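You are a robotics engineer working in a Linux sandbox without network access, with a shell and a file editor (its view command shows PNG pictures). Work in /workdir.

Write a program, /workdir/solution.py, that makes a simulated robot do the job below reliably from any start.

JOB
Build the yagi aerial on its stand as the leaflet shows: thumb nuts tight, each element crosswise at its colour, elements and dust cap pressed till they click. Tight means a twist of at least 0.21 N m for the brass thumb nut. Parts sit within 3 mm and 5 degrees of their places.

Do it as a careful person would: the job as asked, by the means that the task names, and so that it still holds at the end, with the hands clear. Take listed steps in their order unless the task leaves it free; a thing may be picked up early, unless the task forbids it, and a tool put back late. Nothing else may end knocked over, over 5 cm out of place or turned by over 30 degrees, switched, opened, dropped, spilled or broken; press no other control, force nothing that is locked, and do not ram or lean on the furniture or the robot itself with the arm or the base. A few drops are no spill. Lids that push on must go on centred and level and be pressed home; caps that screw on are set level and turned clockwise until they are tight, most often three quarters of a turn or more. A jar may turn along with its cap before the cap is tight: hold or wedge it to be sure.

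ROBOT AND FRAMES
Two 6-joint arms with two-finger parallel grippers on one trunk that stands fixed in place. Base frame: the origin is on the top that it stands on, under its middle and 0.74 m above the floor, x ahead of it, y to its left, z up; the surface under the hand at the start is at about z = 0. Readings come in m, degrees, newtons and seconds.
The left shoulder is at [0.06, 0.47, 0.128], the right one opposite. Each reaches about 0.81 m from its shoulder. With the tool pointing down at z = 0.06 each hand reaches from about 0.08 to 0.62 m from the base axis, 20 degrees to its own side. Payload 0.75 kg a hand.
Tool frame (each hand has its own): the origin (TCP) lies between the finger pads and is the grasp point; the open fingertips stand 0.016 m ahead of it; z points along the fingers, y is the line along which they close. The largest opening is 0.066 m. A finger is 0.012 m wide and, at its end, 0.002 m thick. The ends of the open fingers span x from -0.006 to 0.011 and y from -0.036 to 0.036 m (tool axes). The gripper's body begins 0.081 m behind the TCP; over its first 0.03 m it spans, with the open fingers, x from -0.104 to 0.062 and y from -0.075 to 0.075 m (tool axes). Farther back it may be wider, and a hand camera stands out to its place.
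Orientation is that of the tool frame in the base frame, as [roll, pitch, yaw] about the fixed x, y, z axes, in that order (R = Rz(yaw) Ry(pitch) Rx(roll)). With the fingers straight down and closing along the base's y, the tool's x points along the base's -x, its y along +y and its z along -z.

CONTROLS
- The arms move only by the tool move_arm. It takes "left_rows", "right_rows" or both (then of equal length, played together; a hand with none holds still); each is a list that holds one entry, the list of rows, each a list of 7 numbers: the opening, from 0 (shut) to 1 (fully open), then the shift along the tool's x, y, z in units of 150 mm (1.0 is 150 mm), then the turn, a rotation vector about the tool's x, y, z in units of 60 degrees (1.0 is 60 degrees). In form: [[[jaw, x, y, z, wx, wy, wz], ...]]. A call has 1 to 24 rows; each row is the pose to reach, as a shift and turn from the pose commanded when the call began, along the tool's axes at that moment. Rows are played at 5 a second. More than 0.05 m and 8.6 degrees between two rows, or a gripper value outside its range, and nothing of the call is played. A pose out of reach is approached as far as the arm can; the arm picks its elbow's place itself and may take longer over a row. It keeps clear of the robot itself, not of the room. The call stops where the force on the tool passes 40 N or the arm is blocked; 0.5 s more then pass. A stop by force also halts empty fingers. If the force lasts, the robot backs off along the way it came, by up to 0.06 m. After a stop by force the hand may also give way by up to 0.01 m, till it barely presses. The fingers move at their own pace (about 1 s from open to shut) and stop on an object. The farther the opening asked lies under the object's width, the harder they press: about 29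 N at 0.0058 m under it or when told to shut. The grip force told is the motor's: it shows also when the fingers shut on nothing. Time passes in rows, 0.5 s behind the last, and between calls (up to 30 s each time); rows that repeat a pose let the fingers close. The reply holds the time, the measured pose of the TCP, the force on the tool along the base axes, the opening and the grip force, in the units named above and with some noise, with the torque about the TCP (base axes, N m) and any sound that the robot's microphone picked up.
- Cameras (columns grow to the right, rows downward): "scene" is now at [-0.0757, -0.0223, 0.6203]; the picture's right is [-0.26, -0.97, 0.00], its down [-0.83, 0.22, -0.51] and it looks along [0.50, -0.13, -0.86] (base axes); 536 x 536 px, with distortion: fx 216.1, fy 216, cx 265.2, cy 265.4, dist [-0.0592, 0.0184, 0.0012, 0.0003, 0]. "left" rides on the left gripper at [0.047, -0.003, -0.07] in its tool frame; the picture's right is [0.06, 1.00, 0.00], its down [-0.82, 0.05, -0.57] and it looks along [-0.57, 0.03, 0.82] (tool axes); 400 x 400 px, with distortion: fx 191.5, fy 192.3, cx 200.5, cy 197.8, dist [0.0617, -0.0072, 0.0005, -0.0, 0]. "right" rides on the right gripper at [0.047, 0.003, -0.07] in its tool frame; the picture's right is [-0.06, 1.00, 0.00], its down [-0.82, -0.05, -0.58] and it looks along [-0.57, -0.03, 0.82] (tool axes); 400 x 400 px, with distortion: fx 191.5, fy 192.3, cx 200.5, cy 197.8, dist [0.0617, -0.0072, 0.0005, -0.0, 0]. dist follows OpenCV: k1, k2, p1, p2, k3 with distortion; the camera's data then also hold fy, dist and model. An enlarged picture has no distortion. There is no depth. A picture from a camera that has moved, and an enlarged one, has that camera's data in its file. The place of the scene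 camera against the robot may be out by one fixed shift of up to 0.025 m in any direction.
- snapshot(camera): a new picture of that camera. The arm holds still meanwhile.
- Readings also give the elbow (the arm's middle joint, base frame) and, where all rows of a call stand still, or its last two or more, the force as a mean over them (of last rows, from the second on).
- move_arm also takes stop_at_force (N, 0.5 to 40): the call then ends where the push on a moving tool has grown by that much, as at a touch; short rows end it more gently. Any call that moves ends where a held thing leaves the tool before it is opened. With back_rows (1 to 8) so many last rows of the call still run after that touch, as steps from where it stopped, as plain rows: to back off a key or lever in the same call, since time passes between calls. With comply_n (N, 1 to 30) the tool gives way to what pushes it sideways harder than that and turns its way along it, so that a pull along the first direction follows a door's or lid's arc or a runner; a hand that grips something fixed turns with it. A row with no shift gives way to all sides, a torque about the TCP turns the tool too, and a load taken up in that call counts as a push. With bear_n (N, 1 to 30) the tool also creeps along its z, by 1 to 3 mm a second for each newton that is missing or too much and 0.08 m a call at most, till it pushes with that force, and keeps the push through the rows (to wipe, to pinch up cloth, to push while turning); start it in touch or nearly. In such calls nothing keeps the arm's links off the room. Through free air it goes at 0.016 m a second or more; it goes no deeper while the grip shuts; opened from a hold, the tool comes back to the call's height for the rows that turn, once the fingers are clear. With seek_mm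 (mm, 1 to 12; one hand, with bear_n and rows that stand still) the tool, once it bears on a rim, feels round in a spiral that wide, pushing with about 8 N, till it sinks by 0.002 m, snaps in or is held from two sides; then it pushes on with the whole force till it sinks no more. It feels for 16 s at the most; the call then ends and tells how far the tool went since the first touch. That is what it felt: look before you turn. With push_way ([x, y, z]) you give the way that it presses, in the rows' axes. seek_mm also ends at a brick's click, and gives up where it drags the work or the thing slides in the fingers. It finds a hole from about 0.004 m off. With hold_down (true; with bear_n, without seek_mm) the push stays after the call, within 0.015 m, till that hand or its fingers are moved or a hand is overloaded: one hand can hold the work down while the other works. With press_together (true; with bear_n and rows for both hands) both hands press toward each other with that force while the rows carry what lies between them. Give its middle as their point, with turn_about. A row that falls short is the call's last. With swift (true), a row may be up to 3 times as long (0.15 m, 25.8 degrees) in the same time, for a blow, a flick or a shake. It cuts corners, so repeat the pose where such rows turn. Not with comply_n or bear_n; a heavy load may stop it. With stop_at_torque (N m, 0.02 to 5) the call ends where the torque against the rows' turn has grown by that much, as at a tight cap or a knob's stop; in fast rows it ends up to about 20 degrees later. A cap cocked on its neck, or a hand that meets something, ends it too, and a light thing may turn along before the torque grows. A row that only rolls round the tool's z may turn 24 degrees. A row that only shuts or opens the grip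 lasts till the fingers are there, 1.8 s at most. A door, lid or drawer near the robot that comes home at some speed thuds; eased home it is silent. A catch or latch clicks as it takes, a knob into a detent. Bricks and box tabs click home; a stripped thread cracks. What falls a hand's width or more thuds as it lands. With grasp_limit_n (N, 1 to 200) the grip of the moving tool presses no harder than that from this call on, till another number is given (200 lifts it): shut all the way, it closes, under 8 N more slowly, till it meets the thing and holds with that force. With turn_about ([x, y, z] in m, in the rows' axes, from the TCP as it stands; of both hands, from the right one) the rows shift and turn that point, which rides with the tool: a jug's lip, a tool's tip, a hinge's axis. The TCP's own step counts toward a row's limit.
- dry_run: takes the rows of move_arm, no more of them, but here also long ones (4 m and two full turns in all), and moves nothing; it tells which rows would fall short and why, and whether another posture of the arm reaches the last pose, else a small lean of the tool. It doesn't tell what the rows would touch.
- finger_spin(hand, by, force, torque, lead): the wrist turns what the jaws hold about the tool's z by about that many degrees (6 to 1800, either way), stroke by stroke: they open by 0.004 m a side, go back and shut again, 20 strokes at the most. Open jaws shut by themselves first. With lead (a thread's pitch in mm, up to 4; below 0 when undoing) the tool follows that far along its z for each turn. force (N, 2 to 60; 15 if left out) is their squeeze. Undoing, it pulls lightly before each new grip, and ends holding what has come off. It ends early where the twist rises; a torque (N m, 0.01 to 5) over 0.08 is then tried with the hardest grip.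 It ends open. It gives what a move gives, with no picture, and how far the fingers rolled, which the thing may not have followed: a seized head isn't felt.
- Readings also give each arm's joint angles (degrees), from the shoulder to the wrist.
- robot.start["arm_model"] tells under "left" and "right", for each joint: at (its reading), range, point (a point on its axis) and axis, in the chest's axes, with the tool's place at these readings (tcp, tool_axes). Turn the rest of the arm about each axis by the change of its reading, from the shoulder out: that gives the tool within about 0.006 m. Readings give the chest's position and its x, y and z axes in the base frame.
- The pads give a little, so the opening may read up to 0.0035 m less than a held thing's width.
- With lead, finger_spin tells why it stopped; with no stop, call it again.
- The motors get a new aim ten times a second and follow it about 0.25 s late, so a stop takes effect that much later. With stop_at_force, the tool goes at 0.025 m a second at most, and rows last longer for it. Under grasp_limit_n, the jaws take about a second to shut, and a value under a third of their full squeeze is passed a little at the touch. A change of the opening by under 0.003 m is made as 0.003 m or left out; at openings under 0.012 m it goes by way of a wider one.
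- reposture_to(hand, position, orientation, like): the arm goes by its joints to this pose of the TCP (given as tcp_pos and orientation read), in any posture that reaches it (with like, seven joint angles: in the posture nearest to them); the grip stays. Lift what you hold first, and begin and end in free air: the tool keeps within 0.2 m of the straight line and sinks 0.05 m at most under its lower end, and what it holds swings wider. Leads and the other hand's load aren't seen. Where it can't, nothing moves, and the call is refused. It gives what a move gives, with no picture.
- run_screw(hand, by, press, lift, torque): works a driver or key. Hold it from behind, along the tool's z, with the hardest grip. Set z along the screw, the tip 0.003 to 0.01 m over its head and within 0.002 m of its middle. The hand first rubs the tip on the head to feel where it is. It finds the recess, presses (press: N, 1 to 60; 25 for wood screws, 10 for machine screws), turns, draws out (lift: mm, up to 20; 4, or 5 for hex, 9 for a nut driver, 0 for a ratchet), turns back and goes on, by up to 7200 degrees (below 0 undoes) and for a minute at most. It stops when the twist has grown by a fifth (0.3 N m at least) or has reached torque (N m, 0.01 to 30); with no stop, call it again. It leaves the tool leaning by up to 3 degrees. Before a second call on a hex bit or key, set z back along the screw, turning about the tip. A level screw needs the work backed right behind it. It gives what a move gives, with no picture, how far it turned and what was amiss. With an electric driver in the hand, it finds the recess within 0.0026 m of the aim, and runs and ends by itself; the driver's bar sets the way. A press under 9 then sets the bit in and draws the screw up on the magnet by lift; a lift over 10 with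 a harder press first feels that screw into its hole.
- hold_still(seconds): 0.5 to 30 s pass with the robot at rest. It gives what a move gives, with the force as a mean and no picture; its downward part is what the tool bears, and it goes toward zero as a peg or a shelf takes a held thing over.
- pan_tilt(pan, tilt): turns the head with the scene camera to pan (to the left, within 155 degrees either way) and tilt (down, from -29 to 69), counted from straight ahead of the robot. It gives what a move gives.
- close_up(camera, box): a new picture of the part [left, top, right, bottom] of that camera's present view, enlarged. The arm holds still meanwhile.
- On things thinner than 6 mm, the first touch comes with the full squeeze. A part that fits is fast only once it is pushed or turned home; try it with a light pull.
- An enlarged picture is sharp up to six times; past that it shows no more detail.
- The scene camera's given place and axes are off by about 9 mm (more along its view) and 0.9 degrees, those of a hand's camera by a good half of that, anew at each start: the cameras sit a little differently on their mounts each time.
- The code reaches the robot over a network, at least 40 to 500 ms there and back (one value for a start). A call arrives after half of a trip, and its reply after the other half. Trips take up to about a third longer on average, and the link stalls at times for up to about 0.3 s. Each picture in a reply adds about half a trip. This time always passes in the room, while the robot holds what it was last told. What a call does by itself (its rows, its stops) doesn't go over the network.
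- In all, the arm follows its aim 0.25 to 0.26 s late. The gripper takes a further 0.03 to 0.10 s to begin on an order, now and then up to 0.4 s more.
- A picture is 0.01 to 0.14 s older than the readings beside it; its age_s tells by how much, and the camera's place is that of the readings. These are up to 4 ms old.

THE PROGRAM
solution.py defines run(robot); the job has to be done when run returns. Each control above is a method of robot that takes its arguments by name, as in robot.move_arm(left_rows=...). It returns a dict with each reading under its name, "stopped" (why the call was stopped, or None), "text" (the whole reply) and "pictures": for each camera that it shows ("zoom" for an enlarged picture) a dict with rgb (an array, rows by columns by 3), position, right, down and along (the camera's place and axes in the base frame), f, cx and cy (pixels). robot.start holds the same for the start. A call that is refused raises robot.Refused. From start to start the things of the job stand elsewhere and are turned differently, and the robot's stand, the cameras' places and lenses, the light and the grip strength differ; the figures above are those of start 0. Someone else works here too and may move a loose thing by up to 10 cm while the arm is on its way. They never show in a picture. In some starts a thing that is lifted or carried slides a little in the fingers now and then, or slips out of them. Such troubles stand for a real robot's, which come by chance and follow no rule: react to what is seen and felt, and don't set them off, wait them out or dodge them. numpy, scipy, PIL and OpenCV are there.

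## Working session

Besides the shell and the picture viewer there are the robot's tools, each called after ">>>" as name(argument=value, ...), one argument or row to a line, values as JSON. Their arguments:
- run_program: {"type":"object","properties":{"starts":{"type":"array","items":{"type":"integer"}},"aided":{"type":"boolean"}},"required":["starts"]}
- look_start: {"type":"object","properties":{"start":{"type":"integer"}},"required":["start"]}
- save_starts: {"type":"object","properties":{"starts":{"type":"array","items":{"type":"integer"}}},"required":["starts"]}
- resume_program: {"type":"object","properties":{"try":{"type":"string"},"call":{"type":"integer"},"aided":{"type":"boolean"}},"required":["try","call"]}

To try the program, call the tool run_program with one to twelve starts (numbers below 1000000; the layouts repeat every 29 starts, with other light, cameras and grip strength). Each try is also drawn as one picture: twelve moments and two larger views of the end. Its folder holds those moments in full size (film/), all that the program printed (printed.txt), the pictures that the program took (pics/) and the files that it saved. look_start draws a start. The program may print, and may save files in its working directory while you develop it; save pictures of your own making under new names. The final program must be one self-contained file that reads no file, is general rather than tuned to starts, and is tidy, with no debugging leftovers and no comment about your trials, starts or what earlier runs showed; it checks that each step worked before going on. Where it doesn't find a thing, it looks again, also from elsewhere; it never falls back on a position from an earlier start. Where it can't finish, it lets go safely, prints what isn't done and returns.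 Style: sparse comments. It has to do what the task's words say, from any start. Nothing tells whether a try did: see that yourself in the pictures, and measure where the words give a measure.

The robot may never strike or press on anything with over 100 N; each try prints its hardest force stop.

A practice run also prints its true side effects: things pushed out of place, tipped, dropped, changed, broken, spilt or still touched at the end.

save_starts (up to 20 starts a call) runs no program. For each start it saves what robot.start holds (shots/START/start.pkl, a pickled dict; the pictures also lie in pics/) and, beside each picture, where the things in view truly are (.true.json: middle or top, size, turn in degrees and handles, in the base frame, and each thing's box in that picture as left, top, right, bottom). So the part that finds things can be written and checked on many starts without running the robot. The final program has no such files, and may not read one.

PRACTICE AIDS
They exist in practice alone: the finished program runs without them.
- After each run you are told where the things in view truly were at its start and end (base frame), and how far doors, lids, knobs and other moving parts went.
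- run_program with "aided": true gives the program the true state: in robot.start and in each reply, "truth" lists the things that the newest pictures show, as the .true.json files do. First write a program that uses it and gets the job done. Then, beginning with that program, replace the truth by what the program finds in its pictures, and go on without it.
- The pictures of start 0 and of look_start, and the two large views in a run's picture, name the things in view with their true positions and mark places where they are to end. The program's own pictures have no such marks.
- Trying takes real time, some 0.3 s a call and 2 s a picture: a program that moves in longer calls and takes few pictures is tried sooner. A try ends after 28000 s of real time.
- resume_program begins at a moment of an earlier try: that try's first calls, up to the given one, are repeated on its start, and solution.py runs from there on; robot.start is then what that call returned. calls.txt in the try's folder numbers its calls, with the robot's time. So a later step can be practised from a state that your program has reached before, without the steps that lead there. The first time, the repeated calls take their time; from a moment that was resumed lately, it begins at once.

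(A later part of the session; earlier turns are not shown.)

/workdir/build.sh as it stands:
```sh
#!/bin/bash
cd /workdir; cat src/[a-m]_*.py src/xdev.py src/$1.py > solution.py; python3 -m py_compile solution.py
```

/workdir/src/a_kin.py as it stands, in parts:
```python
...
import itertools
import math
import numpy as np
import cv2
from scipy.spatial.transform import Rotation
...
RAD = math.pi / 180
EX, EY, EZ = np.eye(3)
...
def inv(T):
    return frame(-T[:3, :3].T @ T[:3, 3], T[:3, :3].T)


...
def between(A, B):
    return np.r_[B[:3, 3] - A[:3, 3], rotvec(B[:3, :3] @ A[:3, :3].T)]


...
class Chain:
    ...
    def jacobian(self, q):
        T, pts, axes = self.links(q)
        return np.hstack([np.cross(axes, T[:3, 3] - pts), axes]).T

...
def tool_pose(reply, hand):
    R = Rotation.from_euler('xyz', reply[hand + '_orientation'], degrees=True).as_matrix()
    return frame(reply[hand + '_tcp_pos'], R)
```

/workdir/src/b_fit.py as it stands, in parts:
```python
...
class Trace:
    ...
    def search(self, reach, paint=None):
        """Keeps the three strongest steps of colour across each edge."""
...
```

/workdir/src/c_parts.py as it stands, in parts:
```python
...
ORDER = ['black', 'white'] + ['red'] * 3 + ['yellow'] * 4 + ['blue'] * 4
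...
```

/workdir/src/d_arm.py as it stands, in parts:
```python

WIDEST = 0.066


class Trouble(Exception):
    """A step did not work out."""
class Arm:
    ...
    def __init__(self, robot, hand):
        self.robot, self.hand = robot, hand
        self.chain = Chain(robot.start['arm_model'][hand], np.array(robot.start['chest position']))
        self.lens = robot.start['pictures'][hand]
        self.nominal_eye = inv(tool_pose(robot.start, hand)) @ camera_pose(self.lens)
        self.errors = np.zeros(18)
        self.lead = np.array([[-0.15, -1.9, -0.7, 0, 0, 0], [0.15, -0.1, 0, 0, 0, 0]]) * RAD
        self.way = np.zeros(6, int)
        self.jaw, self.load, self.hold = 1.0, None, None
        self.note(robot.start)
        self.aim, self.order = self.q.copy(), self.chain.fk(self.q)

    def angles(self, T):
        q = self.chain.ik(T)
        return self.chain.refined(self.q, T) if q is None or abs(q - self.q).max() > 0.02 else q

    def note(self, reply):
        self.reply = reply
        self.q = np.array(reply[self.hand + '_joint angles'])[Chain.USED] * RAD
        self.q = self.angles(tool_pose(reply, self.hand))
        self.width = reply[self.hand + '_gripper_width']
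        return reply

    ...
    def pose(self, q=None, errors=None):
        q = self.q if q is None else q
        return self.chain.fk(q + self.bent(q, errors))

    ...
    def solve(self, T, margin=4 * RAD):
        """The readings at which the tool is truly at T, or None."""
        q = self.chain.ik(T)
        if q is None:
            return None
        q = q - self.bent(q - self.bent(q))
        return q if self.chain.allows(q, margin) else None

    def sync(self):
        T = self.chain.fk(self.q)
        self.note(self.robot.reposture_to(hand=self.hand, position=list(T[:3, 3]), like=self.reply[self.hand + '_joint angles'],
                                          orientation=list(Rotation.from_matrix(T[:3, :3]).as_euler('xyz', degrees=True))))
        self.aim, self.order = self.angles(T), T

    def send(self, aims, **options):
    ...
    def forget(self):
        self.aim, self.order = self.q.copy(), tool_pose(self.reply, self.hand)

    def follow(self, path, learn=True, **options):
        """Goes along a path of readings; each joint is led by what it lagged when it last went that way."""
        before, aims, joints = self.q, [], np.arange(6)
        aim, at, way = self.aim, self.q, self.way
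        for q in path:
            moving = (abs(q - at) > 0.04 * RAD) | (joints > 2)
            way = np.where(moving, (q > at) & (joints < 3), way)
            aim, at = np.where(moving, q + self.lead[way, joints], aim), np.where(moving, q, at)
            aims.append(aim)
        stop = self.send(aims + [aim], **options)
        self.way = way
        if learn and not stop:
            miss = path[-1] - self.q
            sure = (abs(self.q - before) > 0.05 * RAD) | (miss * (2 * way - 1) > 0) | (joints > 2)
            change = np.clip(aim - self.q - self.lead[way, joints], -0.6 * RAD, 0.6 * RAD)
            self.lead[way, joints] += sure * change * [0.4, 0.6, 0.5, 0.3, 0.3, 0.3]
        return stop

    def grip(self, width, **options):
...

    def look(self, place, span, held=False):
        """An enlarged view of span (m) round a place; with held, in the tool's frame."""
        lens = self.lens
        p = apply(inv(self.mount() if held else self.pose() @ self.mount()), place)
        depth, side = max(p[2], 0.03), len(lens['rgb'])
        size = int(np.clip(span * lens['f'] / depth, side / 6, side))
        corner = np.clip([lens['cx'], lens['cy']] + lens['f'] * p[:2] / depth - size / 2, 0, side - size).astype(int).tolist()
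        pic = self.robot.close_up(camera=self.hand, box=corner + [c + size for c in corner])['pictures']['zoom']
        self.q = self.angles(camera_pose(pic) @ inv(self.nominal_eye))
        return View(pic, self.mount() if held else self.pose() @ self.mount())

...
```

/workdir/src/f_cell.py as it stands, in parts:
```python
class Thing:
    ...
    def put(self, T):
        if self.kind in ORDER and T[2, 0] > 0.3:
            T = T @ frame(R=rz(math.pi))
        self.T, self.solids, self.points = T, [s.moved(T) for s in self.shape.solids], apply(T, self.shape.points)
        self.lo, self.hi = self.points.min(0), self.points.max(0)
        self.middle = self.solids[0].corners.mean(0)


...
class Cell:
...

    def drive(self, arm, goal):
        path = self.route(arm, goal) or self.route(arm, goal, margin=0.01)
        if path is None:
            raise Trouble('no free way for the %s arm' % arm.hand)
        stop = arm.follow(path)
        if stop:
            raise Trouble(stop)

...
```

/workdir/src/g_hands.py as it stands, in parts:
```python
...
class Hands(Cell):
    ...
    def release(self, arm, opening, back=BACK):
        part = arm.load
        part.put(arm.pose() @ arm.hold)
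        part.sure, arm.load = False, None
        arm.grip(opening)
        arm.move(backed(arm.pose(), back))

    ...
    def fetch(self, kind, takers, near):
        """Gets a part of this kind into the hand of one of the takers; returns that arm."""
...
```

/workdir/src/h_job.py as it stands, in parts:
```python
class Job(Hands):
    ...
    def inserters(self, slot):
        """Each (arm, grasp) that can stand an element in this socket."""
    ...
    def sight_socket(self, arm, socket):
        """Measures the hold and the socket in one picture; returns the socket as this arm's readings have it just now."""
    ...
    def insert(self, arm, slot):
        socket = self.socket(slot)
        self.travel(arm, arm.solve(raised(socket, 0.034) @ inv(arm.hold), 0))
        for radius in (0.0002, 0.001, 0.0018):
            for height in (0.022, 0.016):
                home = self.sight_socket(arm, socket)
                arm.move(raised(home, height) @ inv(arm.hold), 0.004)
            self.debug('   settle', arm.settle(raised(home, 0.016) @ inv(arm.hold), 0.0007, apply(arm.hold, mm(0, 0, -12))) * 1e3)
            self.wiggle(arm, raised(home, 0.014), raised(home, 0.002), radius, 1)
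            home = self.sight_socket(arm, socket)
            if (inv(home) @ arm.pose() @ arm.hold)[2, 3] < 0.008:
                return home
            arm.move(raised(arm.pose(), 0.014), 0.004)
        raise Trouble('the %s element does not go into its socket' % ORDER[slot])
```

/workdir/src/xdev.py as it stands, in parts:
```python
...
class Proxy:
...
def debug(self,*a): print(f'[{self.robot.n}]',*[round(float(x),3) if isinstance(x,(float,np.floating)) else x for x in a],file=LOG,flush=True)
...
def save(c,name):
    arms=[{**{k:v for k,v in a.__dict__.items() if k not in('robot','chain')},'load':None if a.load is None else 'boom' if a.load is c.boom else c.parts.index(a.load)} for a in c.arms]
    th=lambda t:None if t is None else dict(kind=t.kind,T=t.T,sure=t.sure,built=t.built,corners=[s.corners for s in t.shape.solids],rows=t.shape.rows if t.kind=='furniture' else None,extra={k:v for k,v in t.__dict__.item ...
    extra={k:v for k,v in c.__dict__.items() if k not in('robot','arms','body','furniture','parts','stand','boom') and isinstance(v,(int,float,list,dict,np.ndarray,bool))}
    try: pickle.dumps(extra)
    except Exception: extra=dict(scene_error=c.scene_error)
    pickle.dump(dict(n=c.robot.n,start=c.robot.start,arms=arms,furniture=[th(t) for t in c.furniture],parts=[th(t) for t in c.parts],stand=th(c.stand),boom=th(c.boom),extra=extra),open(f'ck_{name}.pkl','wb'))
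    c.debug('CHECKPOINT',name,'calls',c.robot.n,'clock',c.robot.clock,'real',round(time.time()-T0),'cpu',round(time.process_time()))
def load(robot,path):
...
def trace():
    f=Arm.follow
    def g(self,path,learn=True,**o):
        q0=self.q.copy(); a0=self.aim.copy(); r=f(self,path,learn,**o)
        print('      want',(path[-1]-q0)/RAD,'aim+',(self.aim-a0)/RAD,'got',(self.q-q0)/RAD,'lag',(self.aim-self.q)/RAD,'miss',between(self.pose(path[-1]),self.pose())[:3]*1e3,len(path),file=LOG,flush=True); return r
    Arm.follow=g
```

>>> resume_program(
  try="026_start1",
  call=323,
  aided=true,
)

```text
start 1: the program ran to its end; ended at 543 s after 24 calls; force stops 0; side effects: yagi reflector is still touched; picture: runs/028_start1/film.png
truly, at the start (base frame, m): aerial boom middle [0.378, 0.154, 0.01], turned -93.0 degrees; brass thumb nut middle [0.59, 0.279, 0.008], turned -62.0 degrees; brass thumb nut middle [0.498, 0.361, 0.008], turned -172.0 degrees; black reflector middle [0.158, 0.598, 0.006], turned -76.0 degrees; white dipole middle [0.162, 0.323, 0.008], turned -70.0 degrees; red director middle [0.208, 0.415, 0.006], turned 176.0 degrees; red director middle [0.234, 0.693, 0.006], turned 52.0 degrees; red director middle [0.32, -0.168, 0.009], turned 89.0 degrees; yellow director middle [0.47, 0.429, 0.006], turned 30.0 degrees; yellow director middle [0.166, 0.137, 0.006], turned -71.0 degrees; yellow director middle [0.366, -0.38, 0.006], turned 125.0 degrees; yellow director middle [0.208, -0.182, 0.006], turned -28.0 degrees; blue director middle [0.371, 0.616, 0.006], turned -164.0 degrees; blue director middle [0.395, -0.193, 0.006], turned 93.0 degrees; blue director middle [0.195, -0.432, 0.006], turned 70.0 degrees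; blue director middle [0.401, -0.291, 0.006], turned 29.0 degrees
truly, at the end (base frame, m): aerial boom middle [0.291, 0.1, 0.05], turned -90.0 degrees; brass thumb nut middle [0.29, 0.273, 0.068], turned 114.0 degrees; brass thumb nut middle [0.29, 0.328, 0.068], turned -147.0 degrees; black reflector middle [0.29, 0.229, 0.068], turned -90.0 degrees; white dipole middle [0.162, 0.323, 0.008], turned -70.0 degrees; red director middle [0.208, 0.415, 0.006], turned 176.0 degrees; red director middle [0.32, -0.168, 0.009], turned 89.0 degrees; yellow director middle [0.166, 0.137, 0.006], turned -71.0 degrees; yellow director middle [0.366, -0.38, 0.006], turned 125.0 degrees; yellow director middle [0.208, -0.182, 0.006], turned -28.0 degrees; blue director middle [0.395, -0.193, 0.006], turned 93.0 degrees; blue director middle [0.195, -0.432, 0.006], turned 70.0 degrees; blue director middle [0.401, -0.291, 0.006], turned 29.0 degrees; left element block middle [0.29, 0.485, 0.01], turned -90.0 degrees; leaflet middle [0.621, -0.016, 0.133], turned -103.0 degrees
```

```bash
cd /workdir; cat $(ls -d runs/* | tail -1)/log.txt
```

```text
[323] [[ 0.93 -1.13 -1.83 -0.3   0.27  0.84]
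 [ 1.51  0.48 -0.94  0.    0.    0.  ]]
      want [136.2   21.92 -47.   -44.37  31.4  132.51] aim+ [136.14  23.41 -45.97 -44.19  31.25 132.11] got [137.26  22.48 -48.96 -44.52  32.29 133.76] lag [ 0.45 -0.08  1.02 -0.16 -0.63 -0.41] miss [-1.74 -9.64  3.95] 3
[325]    hold black 0.831 [-0.14 -0.04  0.65 -0.08 -0.06  0.04]
[325]    boom 0.716 [ 0.83  0.06  1.4   0.02 -0.02 -0.04] tip [-8.28  1.19 36.62] [-1.52  0.28  0.1 ] [0.9, -2.4, 3.5]
      want [-1.05  0.52  2.3   0.42 -2.27 -0.64] aim+ [-0.59  0.55  0.93  0.17 -1.65  0.49] got [-0.35  0.86  0.34  0.33 -1.32  0.88] lag [ 0.23 -0.2   1.33 -0.17 -0.86 -0.85] miss [-0.24 -8.29  5.27] 5
[327]    hold black 0.818 [-0.03 -0.01  0.17  0.08  0.11  0.02]
[327]    boom 0.691 [ 0.73  0.26  1.11  0.02 -0.02 -0.13] tip [-7.41 -1.06 27.75] [-1.93  0.58  0.62] [0.7, -3.1, 4.4]
      want [-0.67  0.46  2.    0.32 -1.61 -1.24] aim+ [-0.22  0.36  0.71  0.13 -0.95  0.22] got [-0.25  0.47  0.68  0.3  -1.1   0.03] lag [ 0.27 -0.08  0.99 -0.21 -0.6  -0.78] miss [ 0.3  -5.8   4.42] 4
      want [-0.42 -0.02  1.32  0.02 -0.51 -1.27] aim+ [-0.17  0.    0.3   0.01 -0.15 -0.18] got [-0.07  0.06  0.11  0.07 -0.14  0.03] lag [ 0.18 -0.13  1.17 -0.27 -0.62 -1.  ] miss [ 0.42 -5.39  3.4 ] 1
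      want [-0.34 -0.07  1.21 -0.05 -0.38 -1.3 ] aim+ [-0.14 -1.07  0.3  -0.01 -0.11 -0.18] got [-0.09 -0.03  0.39 -0.02 -0.03 -0.33] lag [ 0.13 -1.17  1.08 -0.27 -0.7  -0.85] miss [ 0.08 -3.56  2.56] 1
      want [-0.25 -0.04  0.82 -0.02 -0.34 -0.98] aim+ [-0.1   0.    0.3  -0.01 -0.1  -0.18] got [-0.09  0.01  0.31 -0.05 -0.23 -0.03] lag [ 0.13 -1.18  1.07 -0.22 -0.57 -1.  ] miss [ 0.33 -2.36  1.24] 1
      want [-0.16 -0.05  0.5   0.03 -0.11 -0.95] aim+ [-0.06 -0.04  0.25  0.01 -0.03 -0.18] got [-0.1  -0.05  0.11  0.02 -0.05 -0.29] lag [ 0.16 -1.17  1.21 -0.24 -0.56 -0.89] miss [ 0.55 -1.65  1.14] 1
      want [-0.06  0.    0.4   0.   -0.06 -0.65] aim+ [-0.02  0.    0.2   0.   -0.02 -0.18] got [-0.14  0.02  0.26 -0.01  0.06 -0.31] lag [ 0.28 -1.19  1.14 -0.23 -0.63 -0.76] miss [0.5  0.1  0.49] 1
[333]    settle 0.705
      want [ 0.09  1.19  1.03  0.28 -2.03  0.57] aim+ [ 1.07  2.27  0.96  0.27 -1.95  0.82] got [ 0.77  0.4   0.76 -0.22 -1.25  0.51] lag [ 0.58  0.68  1.34  0.26 -1.32 -0.45] miss [-1.96 -2.22  7.69] 8
[335]    hold black 0.72 [ 0.04  0.01 -0.17 -0.08  0.11 -0.09]
[335]    boom 0.692 [ 0.16 -0.33  1.62  0.05  0.01  0.03] tip [-0.44  0.66  9.7 ] [-0.86  0.05 -0.76] [2.3, -3.6, 14.6]
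      want [ 0.   -1.17 -0.97 -0.29  1.93 -0.96] aim+ [ 0.   -3.27 -3.78 -0.97  2.59 -0.93] got [ 0.05  0.07 -3.37  0.2   1.92 -0.75] lag [ 0.55 -2.42  0.57 -0.72 -0.54 -0.73] miss [ 3.47 -9.63 -1.78] 4
[337]    hold black 0.832 [-0.44  0.02  0.32  0.02 -1.58  0.09]
[337]    boom 0.718 [ 0.56 -0.57  1.47  0.02 -0.   -0.19] tip [-8.56 -3.12 23.04] [-1.4  -0.34 -0.35] [0.4, 0.3, -5.5]
      want [-0.83 -1.26  2.14  0.85 -0.83 -0.75] aim+ [-1.17 -0.7   2.97  0.99 -0.93 -0.56] got [-0.79 -0.67  2.19  0.61 -0.87 -0.41] lag [ 0.2  -2.14  1.04 -0.15 -0.51 -0.92] miss [ 0.4   0.34 -3.39] 3
[339]    hold black 0.848 [-0.04 -0.02  0.06  0.01 -0.36  0.04]
[339]    boom 0.697 [ 0.53  0.39  0.79  0.06 -0.01  0.01] tip [ 1.32 -0.39 19.78] [-0.22 -0.99 -0.22] [7.1, -12.7, -1.1]
      want [-0.2  -0.09  0.37  0.69 -1.04  0.17] aim+ [-0.18 -0.11  0.78  0.39 -1.2   0.48] got [-0.23  0.23  0.3   0.63 -0.84  0.02] lag [ 0.24 -2.22  1.13 -0.25 -0.74 -0.54] miss [ 0.02  0.42 -1.13] 1
      want [ 0.02 -0.32  0.07  0.06 -0.21  0.15] aim+ [ 0.   -0.19  0.03  0.02 -0.06  0.04] got [-0.08 -0.02  0.03  0.02 -0.01  0.03] lag [ 0.32 -2.39  1.13 -0.25 -0.8  -0.52] miss [ 0.23  0.83 -1.13] 1
      want [ 0.1  -0.3   0.04  0.04 -0.2   0.12] aim+ [ 1.05 -0.18  0.    0.01 -0.06  0.04] got [ 0.7  -0.55  0.19  0.06 -0.41  0.01] lag [ 0.67 -2.02  0.94 -0.3  -0.45 -0.49] miss [-2.67 -2.42  0.58] 1
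      want [-0.61  0.25 -0.16 -0.02  0.21  0.11] aim+ [-1.01  2.16 -2.63 -0.01  0.06  0.03] got [-0.73  0.31 -2.09  0.06  0.09  0.04] lag [ 0.39 -0.17  0.4  -0.37 -0.48 -0.5 ] miss [ 4.96 -7.36  4.32] 1
      want [ 0.12 -0.06  1.93 -0.08  0.12  0.07] aim+ [ 0.77 -2.01  2.56 -0.02  0.04  0.02] got [ 0.41 -0.16  1.91 -0.06  0.05  0.  ] lag [ 0.75 -2.02  1.05 -0.34 -0.49 -0.49] miss [-1.13 -1.46  0.46] 1
      want [-0.28  0.1   0.02 -0.02  0.07  0.06] aim+ [-0.72  1.97  0.   -0.01  0.02  0.02] got [-0.25 -0.01  0.14 -0.02 -0.02  0.14] lag [ 0.28 -0.03  0.91 -0.32 -0.45 -0.61] miss [-0.27  0.07  0.15] 1
[345]    settle 0.224
      want [-0.04  1.31  0.82  0.23 -1.86  0.82] aim+ [-0.05  1.3   0.88  0.24 -1.92  0.87] got [ 0.14  1.11  0.63  0.23 -1.72  0.82] lag [ 0.09  0.15  1.16 -0.32 -0.64 -0.56] miss [-0.46 -1.34  1.92] 8
[347]    hold black 0.785 [-0.21 -0.04 -0.2   0.06  0.43  0.  ]
[347]    boom 0.593 [ 0.43  0.75  0.52  0.1  -0.02  0.11] tip [-0.88  0.2   4.68] [-0.38  0.65 -0.37] [1.7, -6.6, 5.7]
[347] [[ 0.3  -2.06 -1.23 -0.32 -0.51 -0.56]
 [ 0.92 -0.08  0.97  0.    0.    0.  ]]
```

```bash
cd /workdir; cat > ed.py <<'E'
def sub(f,a,b,n=1):
    f='/workdir/src/'+f; s=open(f).read(); assert s.count(a)>=1,(f,a); open(f,'w').write(s.replace(a,b) if n==0 else s.replace(a,b,n))
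def cut(f,a,b,new):
    """replace from marker a up to (not including) marker b; b=None: to the end"""
    f='/workdir/src/'+f; s=open(f).read(); i=s.index(a); j=len(s) if b is None else s.index(b,i+1); open(f,'w').write(s[:i]+new+s[j:])
E
python3 - <<'E'
from ed import *
sub('d_arm.py',"WIDEST = 0.066\n","WIDEST = 0.066\nLEAD = np.array([[-0.15, -1.9, -0.7, 0, 0, 0], [0.15, -0.1, 0, 0, 0, 0]]) * RAD\nSTIFFNESS = np.array([43, 265, 227, 10, 37, 10])\n")
sub('d_arm.py',"""        self.lead = np.array([[-0.15, -1.9, -0.7, 0, 0, 0], [0.15, -0.1, 0, 0, 0, 0]]) * RAD
        self.way = np.zeros(6, int)
""","""        self.lead, self.way = LEAD.copy(), np.zeros(6, int)
        self.synced = self.clicked = False
""")
sub('d_arm.py',"""        self.reply = reply
""","""        self.reply = reply
        self.clicked |= bool(re.search('heard.*(snap|click)', reply.get('text', '')))
""")
sub('a_kin.py',"import math\n","import math\nimport re\n")
sub('d_arm.py',"""    def sync(self):
""","""    def sync(self):
        \"\"\"Makes the commanded pose known again, by commanding the present one.\"\"\"
""")
sub('d_arm.py',"""        self.aim, self.order = self.angles(T), T
""","""        self.aim, self.order, self.lead, self.synced = self.angles(T), T, LEAD.copy(), True
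""")
sub('d_arm.py',"self.aim, self.order = self.q.copy(), tool_pose(self.reply, self.hand)","self.aim, self.order, self.synced = self.q.copy(), tool_pose(self.reply, self.hand), False")
sub('d_arm.py',"""            self.lead[way, joints] += sure * change * [0.4, 0.6, 0.5, 0.3, 0.3, 0.3]
""","""            self.lead[way, joints] += sure * change * [0.4, 0.6, 0.5, 0.3, 0.3, 0.3]
            self.lead[1 - way, joints] += sure * change * [0.25, 0.1, 0.3, 0, 0, 0]
""")
sub('d_arm.py',"""    def look(self""","""    def bear(self, T, force, point):
        \"\"\"Aims beyond T so far that this point of the tool presses straight down with about that force.\"\"\"
        q = self.solve(T, 0)
        if q is None:
            raise Trouble('a pose is out of reach')
        strain = self.chain.jacobian(q).T @ np.r_[-EZ, np.cross(T[:3, :3] @ point, -EZ)] * force / STIFFNESS
        return self.follow([self.q + (q + strain - self.q) * t for t in (0.4, 0.6, 0.8, 1, 1)], False)

    def look(self""")
sub('f_cell.py',"""    def drive(self, arm, goal):
""","""    def drive(self, arm, goal):
        if not arm.synced:
            arm.sync()
""")
sub('h_job.py',"for radius in (0.0002, 0.001, 0.0018):","for radius in (0, 0.0008, 0.0016):")
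open('/workdir/src/h_job.py','a').write('''
    def push_home(self, arm, home):
        """Presses the load down, harder each time, till it clicks."""
        for force in (9, 16, 22, 27, 32):
            if arm.clicked:
                break
            stop = arm.bear(home @ inv(arm.hold), force, arm.hold[:3, 3])
            self.debug('   bear', force, stop, arm.reply[arm.hand + '_wrist_force'], arm.reply[arm.hand + '_torque'], between(home, arm.pose() @ arm.hold) * [1e3, 1e3, 1e3, 57, 57, 57])
            self.debug('LAG', np.r_[arm.q, arm.aim - arm.q].round(5).tolist() + arm.reply[arm.hand + '_wrist_force'] + arm.reply[arm.hand + '_torque'])
            if stop:
                break
        arm.follow([arm.q], False)
        return arm.clicked

    def mount_element(self, slot):
        socket = self.socket(slot)
        arm = self.fetch(ORDER[slot], self.inserters(slot), socket[:3, 3])
        arm.clicked, part = False, arm.load
        home = self.insert(arm, slot)
        clicked = self.push_home(arm, home)
        self.sight_socket(arm, socket)
        self.release(arm, arm.width + 0.011, 0.03)
        part.put(socket)
        part.built = True
        if not clicked:
            raise Trouble('the %s element does not click' % part.kind)
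''')
E
cat > src/x6.py <<'E'
def run(robot):
    trace()
    c=load(Proxy(robot),'/workdir/runs/025_start1/ck_nuts.pkl')
    for a in c.arms: a.synced=False
    for slot in range(4):
        c.mount_element(slot); save(c,f'e{slot}')
E
./build.sh x6
```

```text
(no output)
```

>>> resume_program(
  try="025_start1",
  call=291,
  aided=true,
)

```text
start 1: the program crashed; ended at 778 s after 216 calls; force stops 0; side effects: yagi director3 is still touched; picture: runs/029_start1/film.png
truly, at the start (base frame, m): aerial boom middle [0.378, 0.154, 0.01], turned -93.0 degrees; brass thumb nut middle [0.59, 0.279, 0.008], turned -62.0 degrees; brass thumb nut middle [0.498, 0.361, 0.008], turned -172.0 degrees; black reflector middle [0.158, 0.598, 0.006], turned -76.0 degrees; white dipole middle [0.162, 0.323, 0.008], turned -70.0 degrees; red director middle [0.208, 0.415, 0.006], turned 176.0 degrees; red director middle [0.234, 0.693, 0.006], turned 52.0 degrees; red director middle [0.32, -0.168, 0.009], turned 89.0 degrees; yellow director middle [0.47, 0.429, 0.006], turned 30.0 degrees; yellow director middle [0.166, 0.137, 0.006], turned -71.0 degrees; yellow director middle [0.366, -0.38, 0.006], turned 125.0 degrees; yellow director middle [0.208, -0.182, 0.006], turned -28.0 degrees; blue director middle [0.371, 0.616, 0.006], turned -164.0 degrees; blue director middle [0.395, -0.193, 0.006], turned 93.0 degrees; blue director middle [0.195, -0.432, 0.006], turned 70.0 degrees; blue director middle [0.401, -0.291, 0.006], turned 29.0 degrees
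truly, at the end (base frame, m): aerial boom middle [0.291, 0.1, 0.05], turned -90.0 degrees; brass thumb nut middle [0.29, 0.273, 0.068], turned 114.0 degrees; brass thumb nut middle [0.29, 0.328, 0.068], turned -147.0 degrees; black reflector middle [0.291, 0.228, 0.065], turned -90.0 degrees; white dipole middle [0.291, 0.198, 0.07], turned -89.0 degrees; red director middle [0.291, 0.168, 0.065], turned -90.0 degrees; red director middle [0.234, 0.693, 0.006], turned 52.0 degrees; red director middle [0.294, 0.142, 0.09], turned 89.0 degrees; yellow director middle [0.47, 0.429, 0.006], turned 30.0 degrees; yellow director middle [0.166, 0.137, 0.006], turned -71.0 degrees; yellow director middle [0.366, -0.38, 0.006], turned 125.0 degrees; yellow director middle [0.208, -0.182, 0.006], turned -28.0 degrees; blue director middle [0.371, 0.616, 0.006], turned -164.0 degrees; blue director middle [0.395, -0.193, 0.006], turned 93.0 degrees; blue director middle [0.195, -0.432, 0.006], turned 70.0 degrees; blue director middle [0.401, -0.291, 0.006], turned 29.0 degrees
Traceback (most recent call last):
  File "solution.py", line 1951, in run
    c.mount_element(slot); save(c,f'e{slot}')
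    ~~~~~~~~~~~~~~~^^^^^^
  File "solution.py", line 1890, in mount_element
    home = self.insert(arm, slot)
  File "solution.py", line 1871, in insert
    raise Trouble('the %s element does not go into its socket' % ORDER[slot])
<run_path>.Trouble: the red element does not go into its socket
```

```bash
cd /workdir; d=$(ls -d runs/* | tail -1); grep -v 'want\|LAG' $d/log.txt; tail -3 $d/printed.txt
```

```text
[309] fetch black [169.91 606.91   8.87] cost 0.528
[311] pick black left score 0.637 shift [-0.82  0.04 -2.85 -3.06 -2.7   0.41] low -1.476
[313] pick black left score 0.637 shift [-0.06 -0.54 -0.11  0.76  0.33 -0.05] low -1.27
[317]    at [ 0.04  0.81 -0.02 -0.05  0.09 -0.28] None
[318]    width 16.9 18.0
[320]    hold black 0.759 [-0.29  0.15 -0.32  0.07  1.09 -0.17]
[323]    hold black 0.822 [ 0.31 -0.04 -0.11 -0.12 -2.39 -0.01]
[323]    boom 0.712 [ 0.34 -0.22  1.17 -0.02 -0.01 -0.12] tip [ 3.07  1.16 32.57] [ 0.21 -2.66  0.32] [2.0, -2.0, 3.6]
[325]    hold black 0.75 [-0.04  0.04 -0.02  0.01 -1.87 -0.02]
[325]    boom 0.694 [ 0.69 -0.21  1.    0.1  -0.02  0.05] tip [ 2.59  1.53 18.68] [ 0.43 -2.5  -0.43] [5.7, -10.0, -1.8]
[331]    settle 0.641
[333]    hold black 0.777 [ 0.05 -0.02 -0.09 -0.06  0.21 -0.06]
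[333]    boom 0.728 [ 0.24 -1.07  1.93 -0.01 -0.04 -0.1 ] tip [ 1.6  -0.89  9.39] [-0.41  0.2  -0.07] [1.4, -9.5, 19.7]
[335]    hold black 0.848 [-0.09 -0.01  0.14 -0.01 -0.68  0.01]
[335]    boom 0.697 [ 0.74  0.39  0.66  0.06 -0.    0.  ] tip [ 1.56 -1.32 23.71] [-0.68 -0.46 -0.13] [-0.7, 1.0, -5.3]
[337]    hold black 0.844 [-0.03 -0.    0.03  0.03 -0.    0.06]
[337]    boom 0.694 [ 0.61  0.21  0.94  0.05 -0.03  0.03] tip [ 0.68 -1.59 22.67] [-0.31  0.01 -0.3 ] [-4.6, 6.0, 1.1]
[340]    settle 0.509
[342]    hold black 0.786 [ 0.04 -0.02 -0.03 -0.08  0.28 -0.11]
[342]    boom 0.621 [ 0.52  1.37  0.18  0.18 -0.01  0.01] tip [-1.41  0.23  4.28] [-0.3   0.47  0.06] [0.9, -4.7, 4.6]
   SAY 343 heard: snap
[343]    bear 9 None [5.9, -3.2, 24.3] [0.59, -0.11, -0.04] [-0.19 -2.76  0.76 -1.13  0.06  0.22]
[345]    hold black 0.795 [-0.29  0.02 -0.15  0.07 -0.09  0.04]
[345]    boom 0.576 [ 0.36  0.7   0.78  0.24 -0.07  0.05] tip [-1.36  0.02  0.82] [-0.32  0.86 -0.09] [3.1, -6.4, 14.8]
[347] CHECKPOINT e0 calls 347 clock 541.7 real 65 cpu 5
[349] fetch white [171.74 328.35   8.32] cost 9
[349] restage white left width 0.042 open 0.056 from [171.74 328.35   8.32] to [371.34 245.     8.  ]
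[351] pick white left score 0.711 shift [-0.77 -1.82  1.95 -1.75 -1.13  0.28] low 1.324
[353] pick white left score 0.703 shift [ 0.18  0.16  0.17 -0.1  -0.39  0.04] low 1.423
[355]    at [-0.08 -0.66 -0.03 -0.21  0.    0.11] None
[356]    width 41.9 42.0
[358]    hold white 0.661 [-0.01  0.21  0.46  0.47 -0.3   0.34]
[360]    hold white 0.775 [-0.07 -0.19  0.08 -0.11  0.03  0.12]
[364] fetch white [380.39 239.78   8.  ] cost 0.576
[366] pick white left score 0.706 shift [-0.29  0.54  1.47  0.74  1.25  0.15] low 0.937
[368] pick white left score 0.722 shift [-0.36  0.16 -0.29 -0.17 -0.2   0.01] low 0.741
[374]    at [ 0.04 -0.03  0.66 -0.09 -0.03 -0.09] None
[375]    width 22.9 24.0
[377]    hold white 0.733 [-0.45 -0.3  -1.   -0.18 -1.22  0.06]
[379]    hold white 0.631 [-0.69 -0.04  0.8   0.05 -3.1  -0.13]
[379]    boom 0.676 [ 0.53 -0.67  1.83  0.01 -0.01 -0.02] tip [ 3.57  1.75 33.87] [-0.11 -2.83 -0.09] [1.0, -3.0, 5.5]
[381]    hold white 0.59 [-0.3  -0.04  0.48  0.44 -0.31  0.39]
[381]    boom 0.619 [ 0.5  -0.35  1.49 -0.01 -0.02  0.01] tip [ 1.52 -0.57 24.83] [-0.56 -0.08 -0.79] [7.7, -13.3, -1.4]
[384]    settle 0.692
[386]    hold white 0.587 [-0.18  0.07  0.26 -0.65 -0.13 -0.61]
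[386]    boom 0.71 [ 0.55 -1.31  1.93  0.08 -0.03 -0.04] tip [2.56 0.03 9.32] [-0.54 -0.1   1.13] [1.5, -7.6, 17.7]
[388]    hold white 0.616 [ 0.43 -0.04 -0.65  0.33  0.21  0.31]
[388]    boom 0.62 [ 0.72 -0.14  1.01  0.09 -0.    0.15] tip [ 0.3   0.04 24.73] [-0.94  0.57  0.97] [-1.0, -0.5, -6.3]
[390]    hold white 0.615 [-0.04 -0.03  0.11  0.26  0.26  0.2 ]
[390]    boom 0.643 [ 0.91 -0.46  1.66  0.01 -0.02 -0.02] tip [ 1.06 -0.23 21.19] [-0.26  0.12 -0.11] [-5.7, 10.4, -0.4]
[392]    settle 0.281
[394]    hold white 0.571 [-0.56  0.06  0.8  -0.2  -0.42  0.  ]
[394]    boom 0.709 [ 0.66 -1.14  1.83  0.05 -0.   -0.06] tip [2.37 0.23 8.63] [-0.23 -0.54 -0.01] [2.9, -8.5, 14.8]
[396]    hold white 0.593 [ 0.21 -0.06 -0.32 -0.2   0.06 -0.24]
[396]    boom 0.602 [ 0.65 -0.08  1.07  0.06 -0.02  0.03] tip [ 3.4   0.03 23.77] [-0.25 -0.36  0.67] [-1.6, -0.1, -6.8]
[398]    hold white 0.636 [ 0.28 -0.03 -0.43  0.42  0.15  0.27]
[398]    boom 0.627 [ 0.62 -0.35  1.54  0.01 -0.01  0.01] tip [-0.07 -0.36 22.36] [-0.62  0.33 -0.51] [-0.8, 0.6, 1.7]
[404]    settle 0.669
[406]    hold white 0.575 [-0.3   0.02  0.44 -0.06 -0.04  0.16]
[406]    boom 0.739 [ 0.44 -1.06  1.62  0.   -0.02 -0.02] tip [ 1.64 -0.16  6.38] [-0.15  0.26 -0.08] [5.6, -10.0, -0.6]
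   SAY 407 heard: snap
[407]    bear 9 None [-0.2, 10.1, 19.8] [0.27, -0.37, -0.26] [-0.19 -0.79 -1.05 -1.34  0.56  0.66]
[409]    hold white 0.621 [-0.95 -0.08  0.45 -0.01 -2.1  -0.47]
[409]    boom 0.704 [ 0.52 -0.74  1.53 -0.03  0.03 -0.04] tip [ 1.47 -0.12 -0.36] [-0.29 -1.3   0.7 ] [0.9, 3.1, 12.4]
[411] CHECKPOINT e1 calls 411 clock 636.2 real 147 cpu 10
[411] fetch red [225.   417.68   8.52] cost 9
[411] restage red left width 0.018 open 0.032 from [225.   417.68   8.52] to [371.34 285.     6.  ]
[413] pick red left score 0.607 shift [-1.72 -1.42  0.25  0.8   2.3   0.27] low 2.244
[415] pick red left score 0.638 shift [-0.01 -0.12  0.05 -1.11  0.32  0.53] low 2.032
[419]    at [-0.36  0.31 -0.19  0.15  0.27  0.03] None
[420]    width 16.9 18.0
[422]    hold red 0.631 [ 0.26  0.49 -0.11  0.76 -1.16 -0.38]
[424]    hold red 0.612 [ 0.1  -0.    0.15 -0.27  0.57 -0.01]
[428] fetch red [380.43 279.75   6.  ] cost 0.814
[430] pick red left score 0.74 shift [-0.35 -0.79  0.72  0.42  1.47 -1.17] low 0.117
[432] pick red left score 0.763 shift [ 0.04  0.57  0.44  0.1  -0.29  0.06] low 0.661
[435]    at [-0.5  -0.17 -0.27  0.21  0.03 -0.11] None
[436]    width 16.9 18.0
[438]    hold red 0.765 [-0.8  -0.23 -0.51  0.1   2.44 -0.17]
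[440]    hold red 0.838 [ 0.08 -0.01  0.14 -0.01 -3.57  0.02]
[440]    boom 0.751 [ 0.64 -0.46  1.44  0.03 -0.01  0.04] tip [ 1.33  1.45 32.73] [-0.04 -3.37 -0.19] [-6.6, 12.8, -1.3]
[442]    hold red 0.824 [-0.   -0.01 -0.01 -0.07 -0.88 -0.08]
[442]    boom 0.701 [ 0.77 -0.37  1.28 -0.01 -0.01  0.  ] tip [ 2.46  0.33 23.44] [-0.24 -1.35  0.11] [7.6, -14.7, -0.1]
[445]    settle 0.569
[447]    hold red 0.755 [ 0.06  0.03 -0.14  0.23 -0.26  0.03]
[447]    boom 0.739 [ 0.43 -1.14  1.77  0.   -0.03 -0.06] tip [1.33 0.42 9.03] [-0.31 -0.29 -0.47] [2.8, -10.5, 18.5]
[449]    hold red 0.745 [-0.04 -0.05  0.09 -0.17 -0.26 -0.04]
[449]    boom 0.721 [ 0.81 -0.34  1.21  0.05 -0.    0.06] tip [ 0.97  0.44 22.35] [-0.25 -0.53 -0.43] [-0.5, 1.0, -6.2]
[451]    hold red 0.802 [-0.02  0.01 -0.    0.07  0.11  0.01]
[451]    boom 0.7 [ 0.76 -0.4   1.08  0.05 -0.01  0.01] tip [ 0.03 -1.34 24.48] [-0.6   0.38 -0.12] [3.1, -5.3, -3.4]
[455]    settle 0.67
[457]    hold red 0.804 [-0.06 -0.05  0.23 -0.03 -0.16 -0.11]
[457]    boom 0.616 [ 0.63 -0.78  1.38  0.03 -0.04 -0.08] tip [ 0.97 -0.35  3.63] [-0.29  0.25  0.15] [6.4, -14.5, -1.4]
   SAY 458 heard: snap
[458]    bear 9 None [6.1, -3.0, 23.1] [0.69, -0.07, -0.03] [-0.22 -1.2  -0.9  -1.19  0.41  0.51]
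[460]    hold red 0.762 [-0.46 -0.05 -0.22  0.02 -0.65 -0.25]
[460]    boom 0.609 [ 0.45 -0.49  1.06  0.05 -0.05 -0.03] tip [ 0.05 -0.09 -0.04] [-0.15  0.3   0.28] [0.2, 1.1, 13.6]
[462] CHECKPOINT e2 calls 462 clock 710.2 real 206 cpu 11
[467] fetch red [ 328.06 -165.01    9.74] cost 1.069
[469] pick red right score 0.652 shift [ 0.28  0.1   2.51  7.01 -4.75 -1.25] low 3.331
[471] pick red right score 0.699 shift [-0.33 -0.2  -0.28  0.88  1.1  -0.57] low 2.88
[480]    at [-0.56  0.65 -0.74 -0.    0.13  0.28] None
[481]    width 16.9 18.0
[483]    hold red 0.727 [ 0.18  0.58  0.11 -0.2  -0.04  0.04]
[485]    hold red 0.759 [-0.05 -0.1   0.15 -0.01 -1.74 -0.33]
[485]    boom 0.659 [-3.33 -0.93  5.24  0.17  0.01 -0.  ] tip [ 1.74 -1.35 27.27] [ 0.04 -1.03  0.39] [-0.6, -0.3, 3.0]
[487]    hold red 0.834 [ 0.07  0.03 -0.07 -0.1   0.14 -0.02]
[487]    boom 0.71 [-3.07 -0.61  4.48  0.23 -0.01 -0.04] tip [-0.5   1.33 19.38] [ 0.14  0.63 -0.09] [-2.5, -5.4, 0.8]
[488]    settle 0.247
[490]    hold red 0.811 [ 0.24  0.13 -0.25 -0.15 -0.76  0.33]
[490]    boom 0.647 [-3.14 -0.84  5.07  0.15  0.06  0.26] tip [ 2.32 -0.96 11.41] [-0.02 -1.51 -0.45] [-0.1, -5.6, 10.6]
[492]    hold red 0.8 [ 0.16 -0.   -0.31  0.01  2.07  0.01]
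[492]    boom 0.646 [-3.25 -0.88  4.73  0.2   0.03  0.12] tip [ 2.73 -1.03 21.84] [-0.01  0.85 -0.56] [0.0, 0.5, -6.0]
[494]    hold red 0.822 [ 0.04  0.   -0.16 -0.15  0.31 -0.05]
[494]    boom 0.668 [-3.32 -0.99  4.87  0.16  0.02  0.13] tip [ 1.22 -0.51 22.05] [ 0.17  0.55 -0.05] [7.2, 13.8, -1.9]
[496]    settle 0.579
[498]    hold red 0.817 [ 0.28  0.09 -0.25 -0.05  0.21  0.37]
[498]    boom 0.711 [-3.14 -1.27  5.12  0.13  0.05  0.35] tip [ 3.44 -0.35 11.45] [-0.05 -0.49 -0.55] [-1.0, -6.1, 7.0]
[500]    hold red 0.806 [ 0.24 -0.   -0.31  0.11  2.22 -0.04]
[500]    boom 0.6 [-3.26 -0.89  4.88  0.2  -0.01 -0.26] tip [ 3.41 -2.23 25.74] [-0.3   1.85 -0.6 ] [-0.8, 0.2, -6.1]
[502]    hold red 0.816 [ 0.02 -0.03 -0.08 -0.11  1.29  0.02]
[502]    boom 0.671 [-3.31 -1.01  5.2   0.06  0.01  0.14] tip [ 1.02 -0.44 21.85] [ 0.06  1.16 -0.39] [6.9, 11.4, -2.6]
[504]    settle 0.597
[506]    hold red 0.737 [ 0.32  0.01 -0.46  0.08 -0.77 -0.  ]
[506]    boom 0.692 [-3.04 -1.2   5.31  0.03  0.07  0.49] tip [ 2.5  -0.93 10.22] [-0.38 -1.57 -0.42] [-5.1, -13.4, 7.9]
  File "solution.py", line 1871, in insert
    raise Trouble('the %s element does not go into its socket' % ORDER[slot])
<run_path>.Trouble: the red element does not go into its socket
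```

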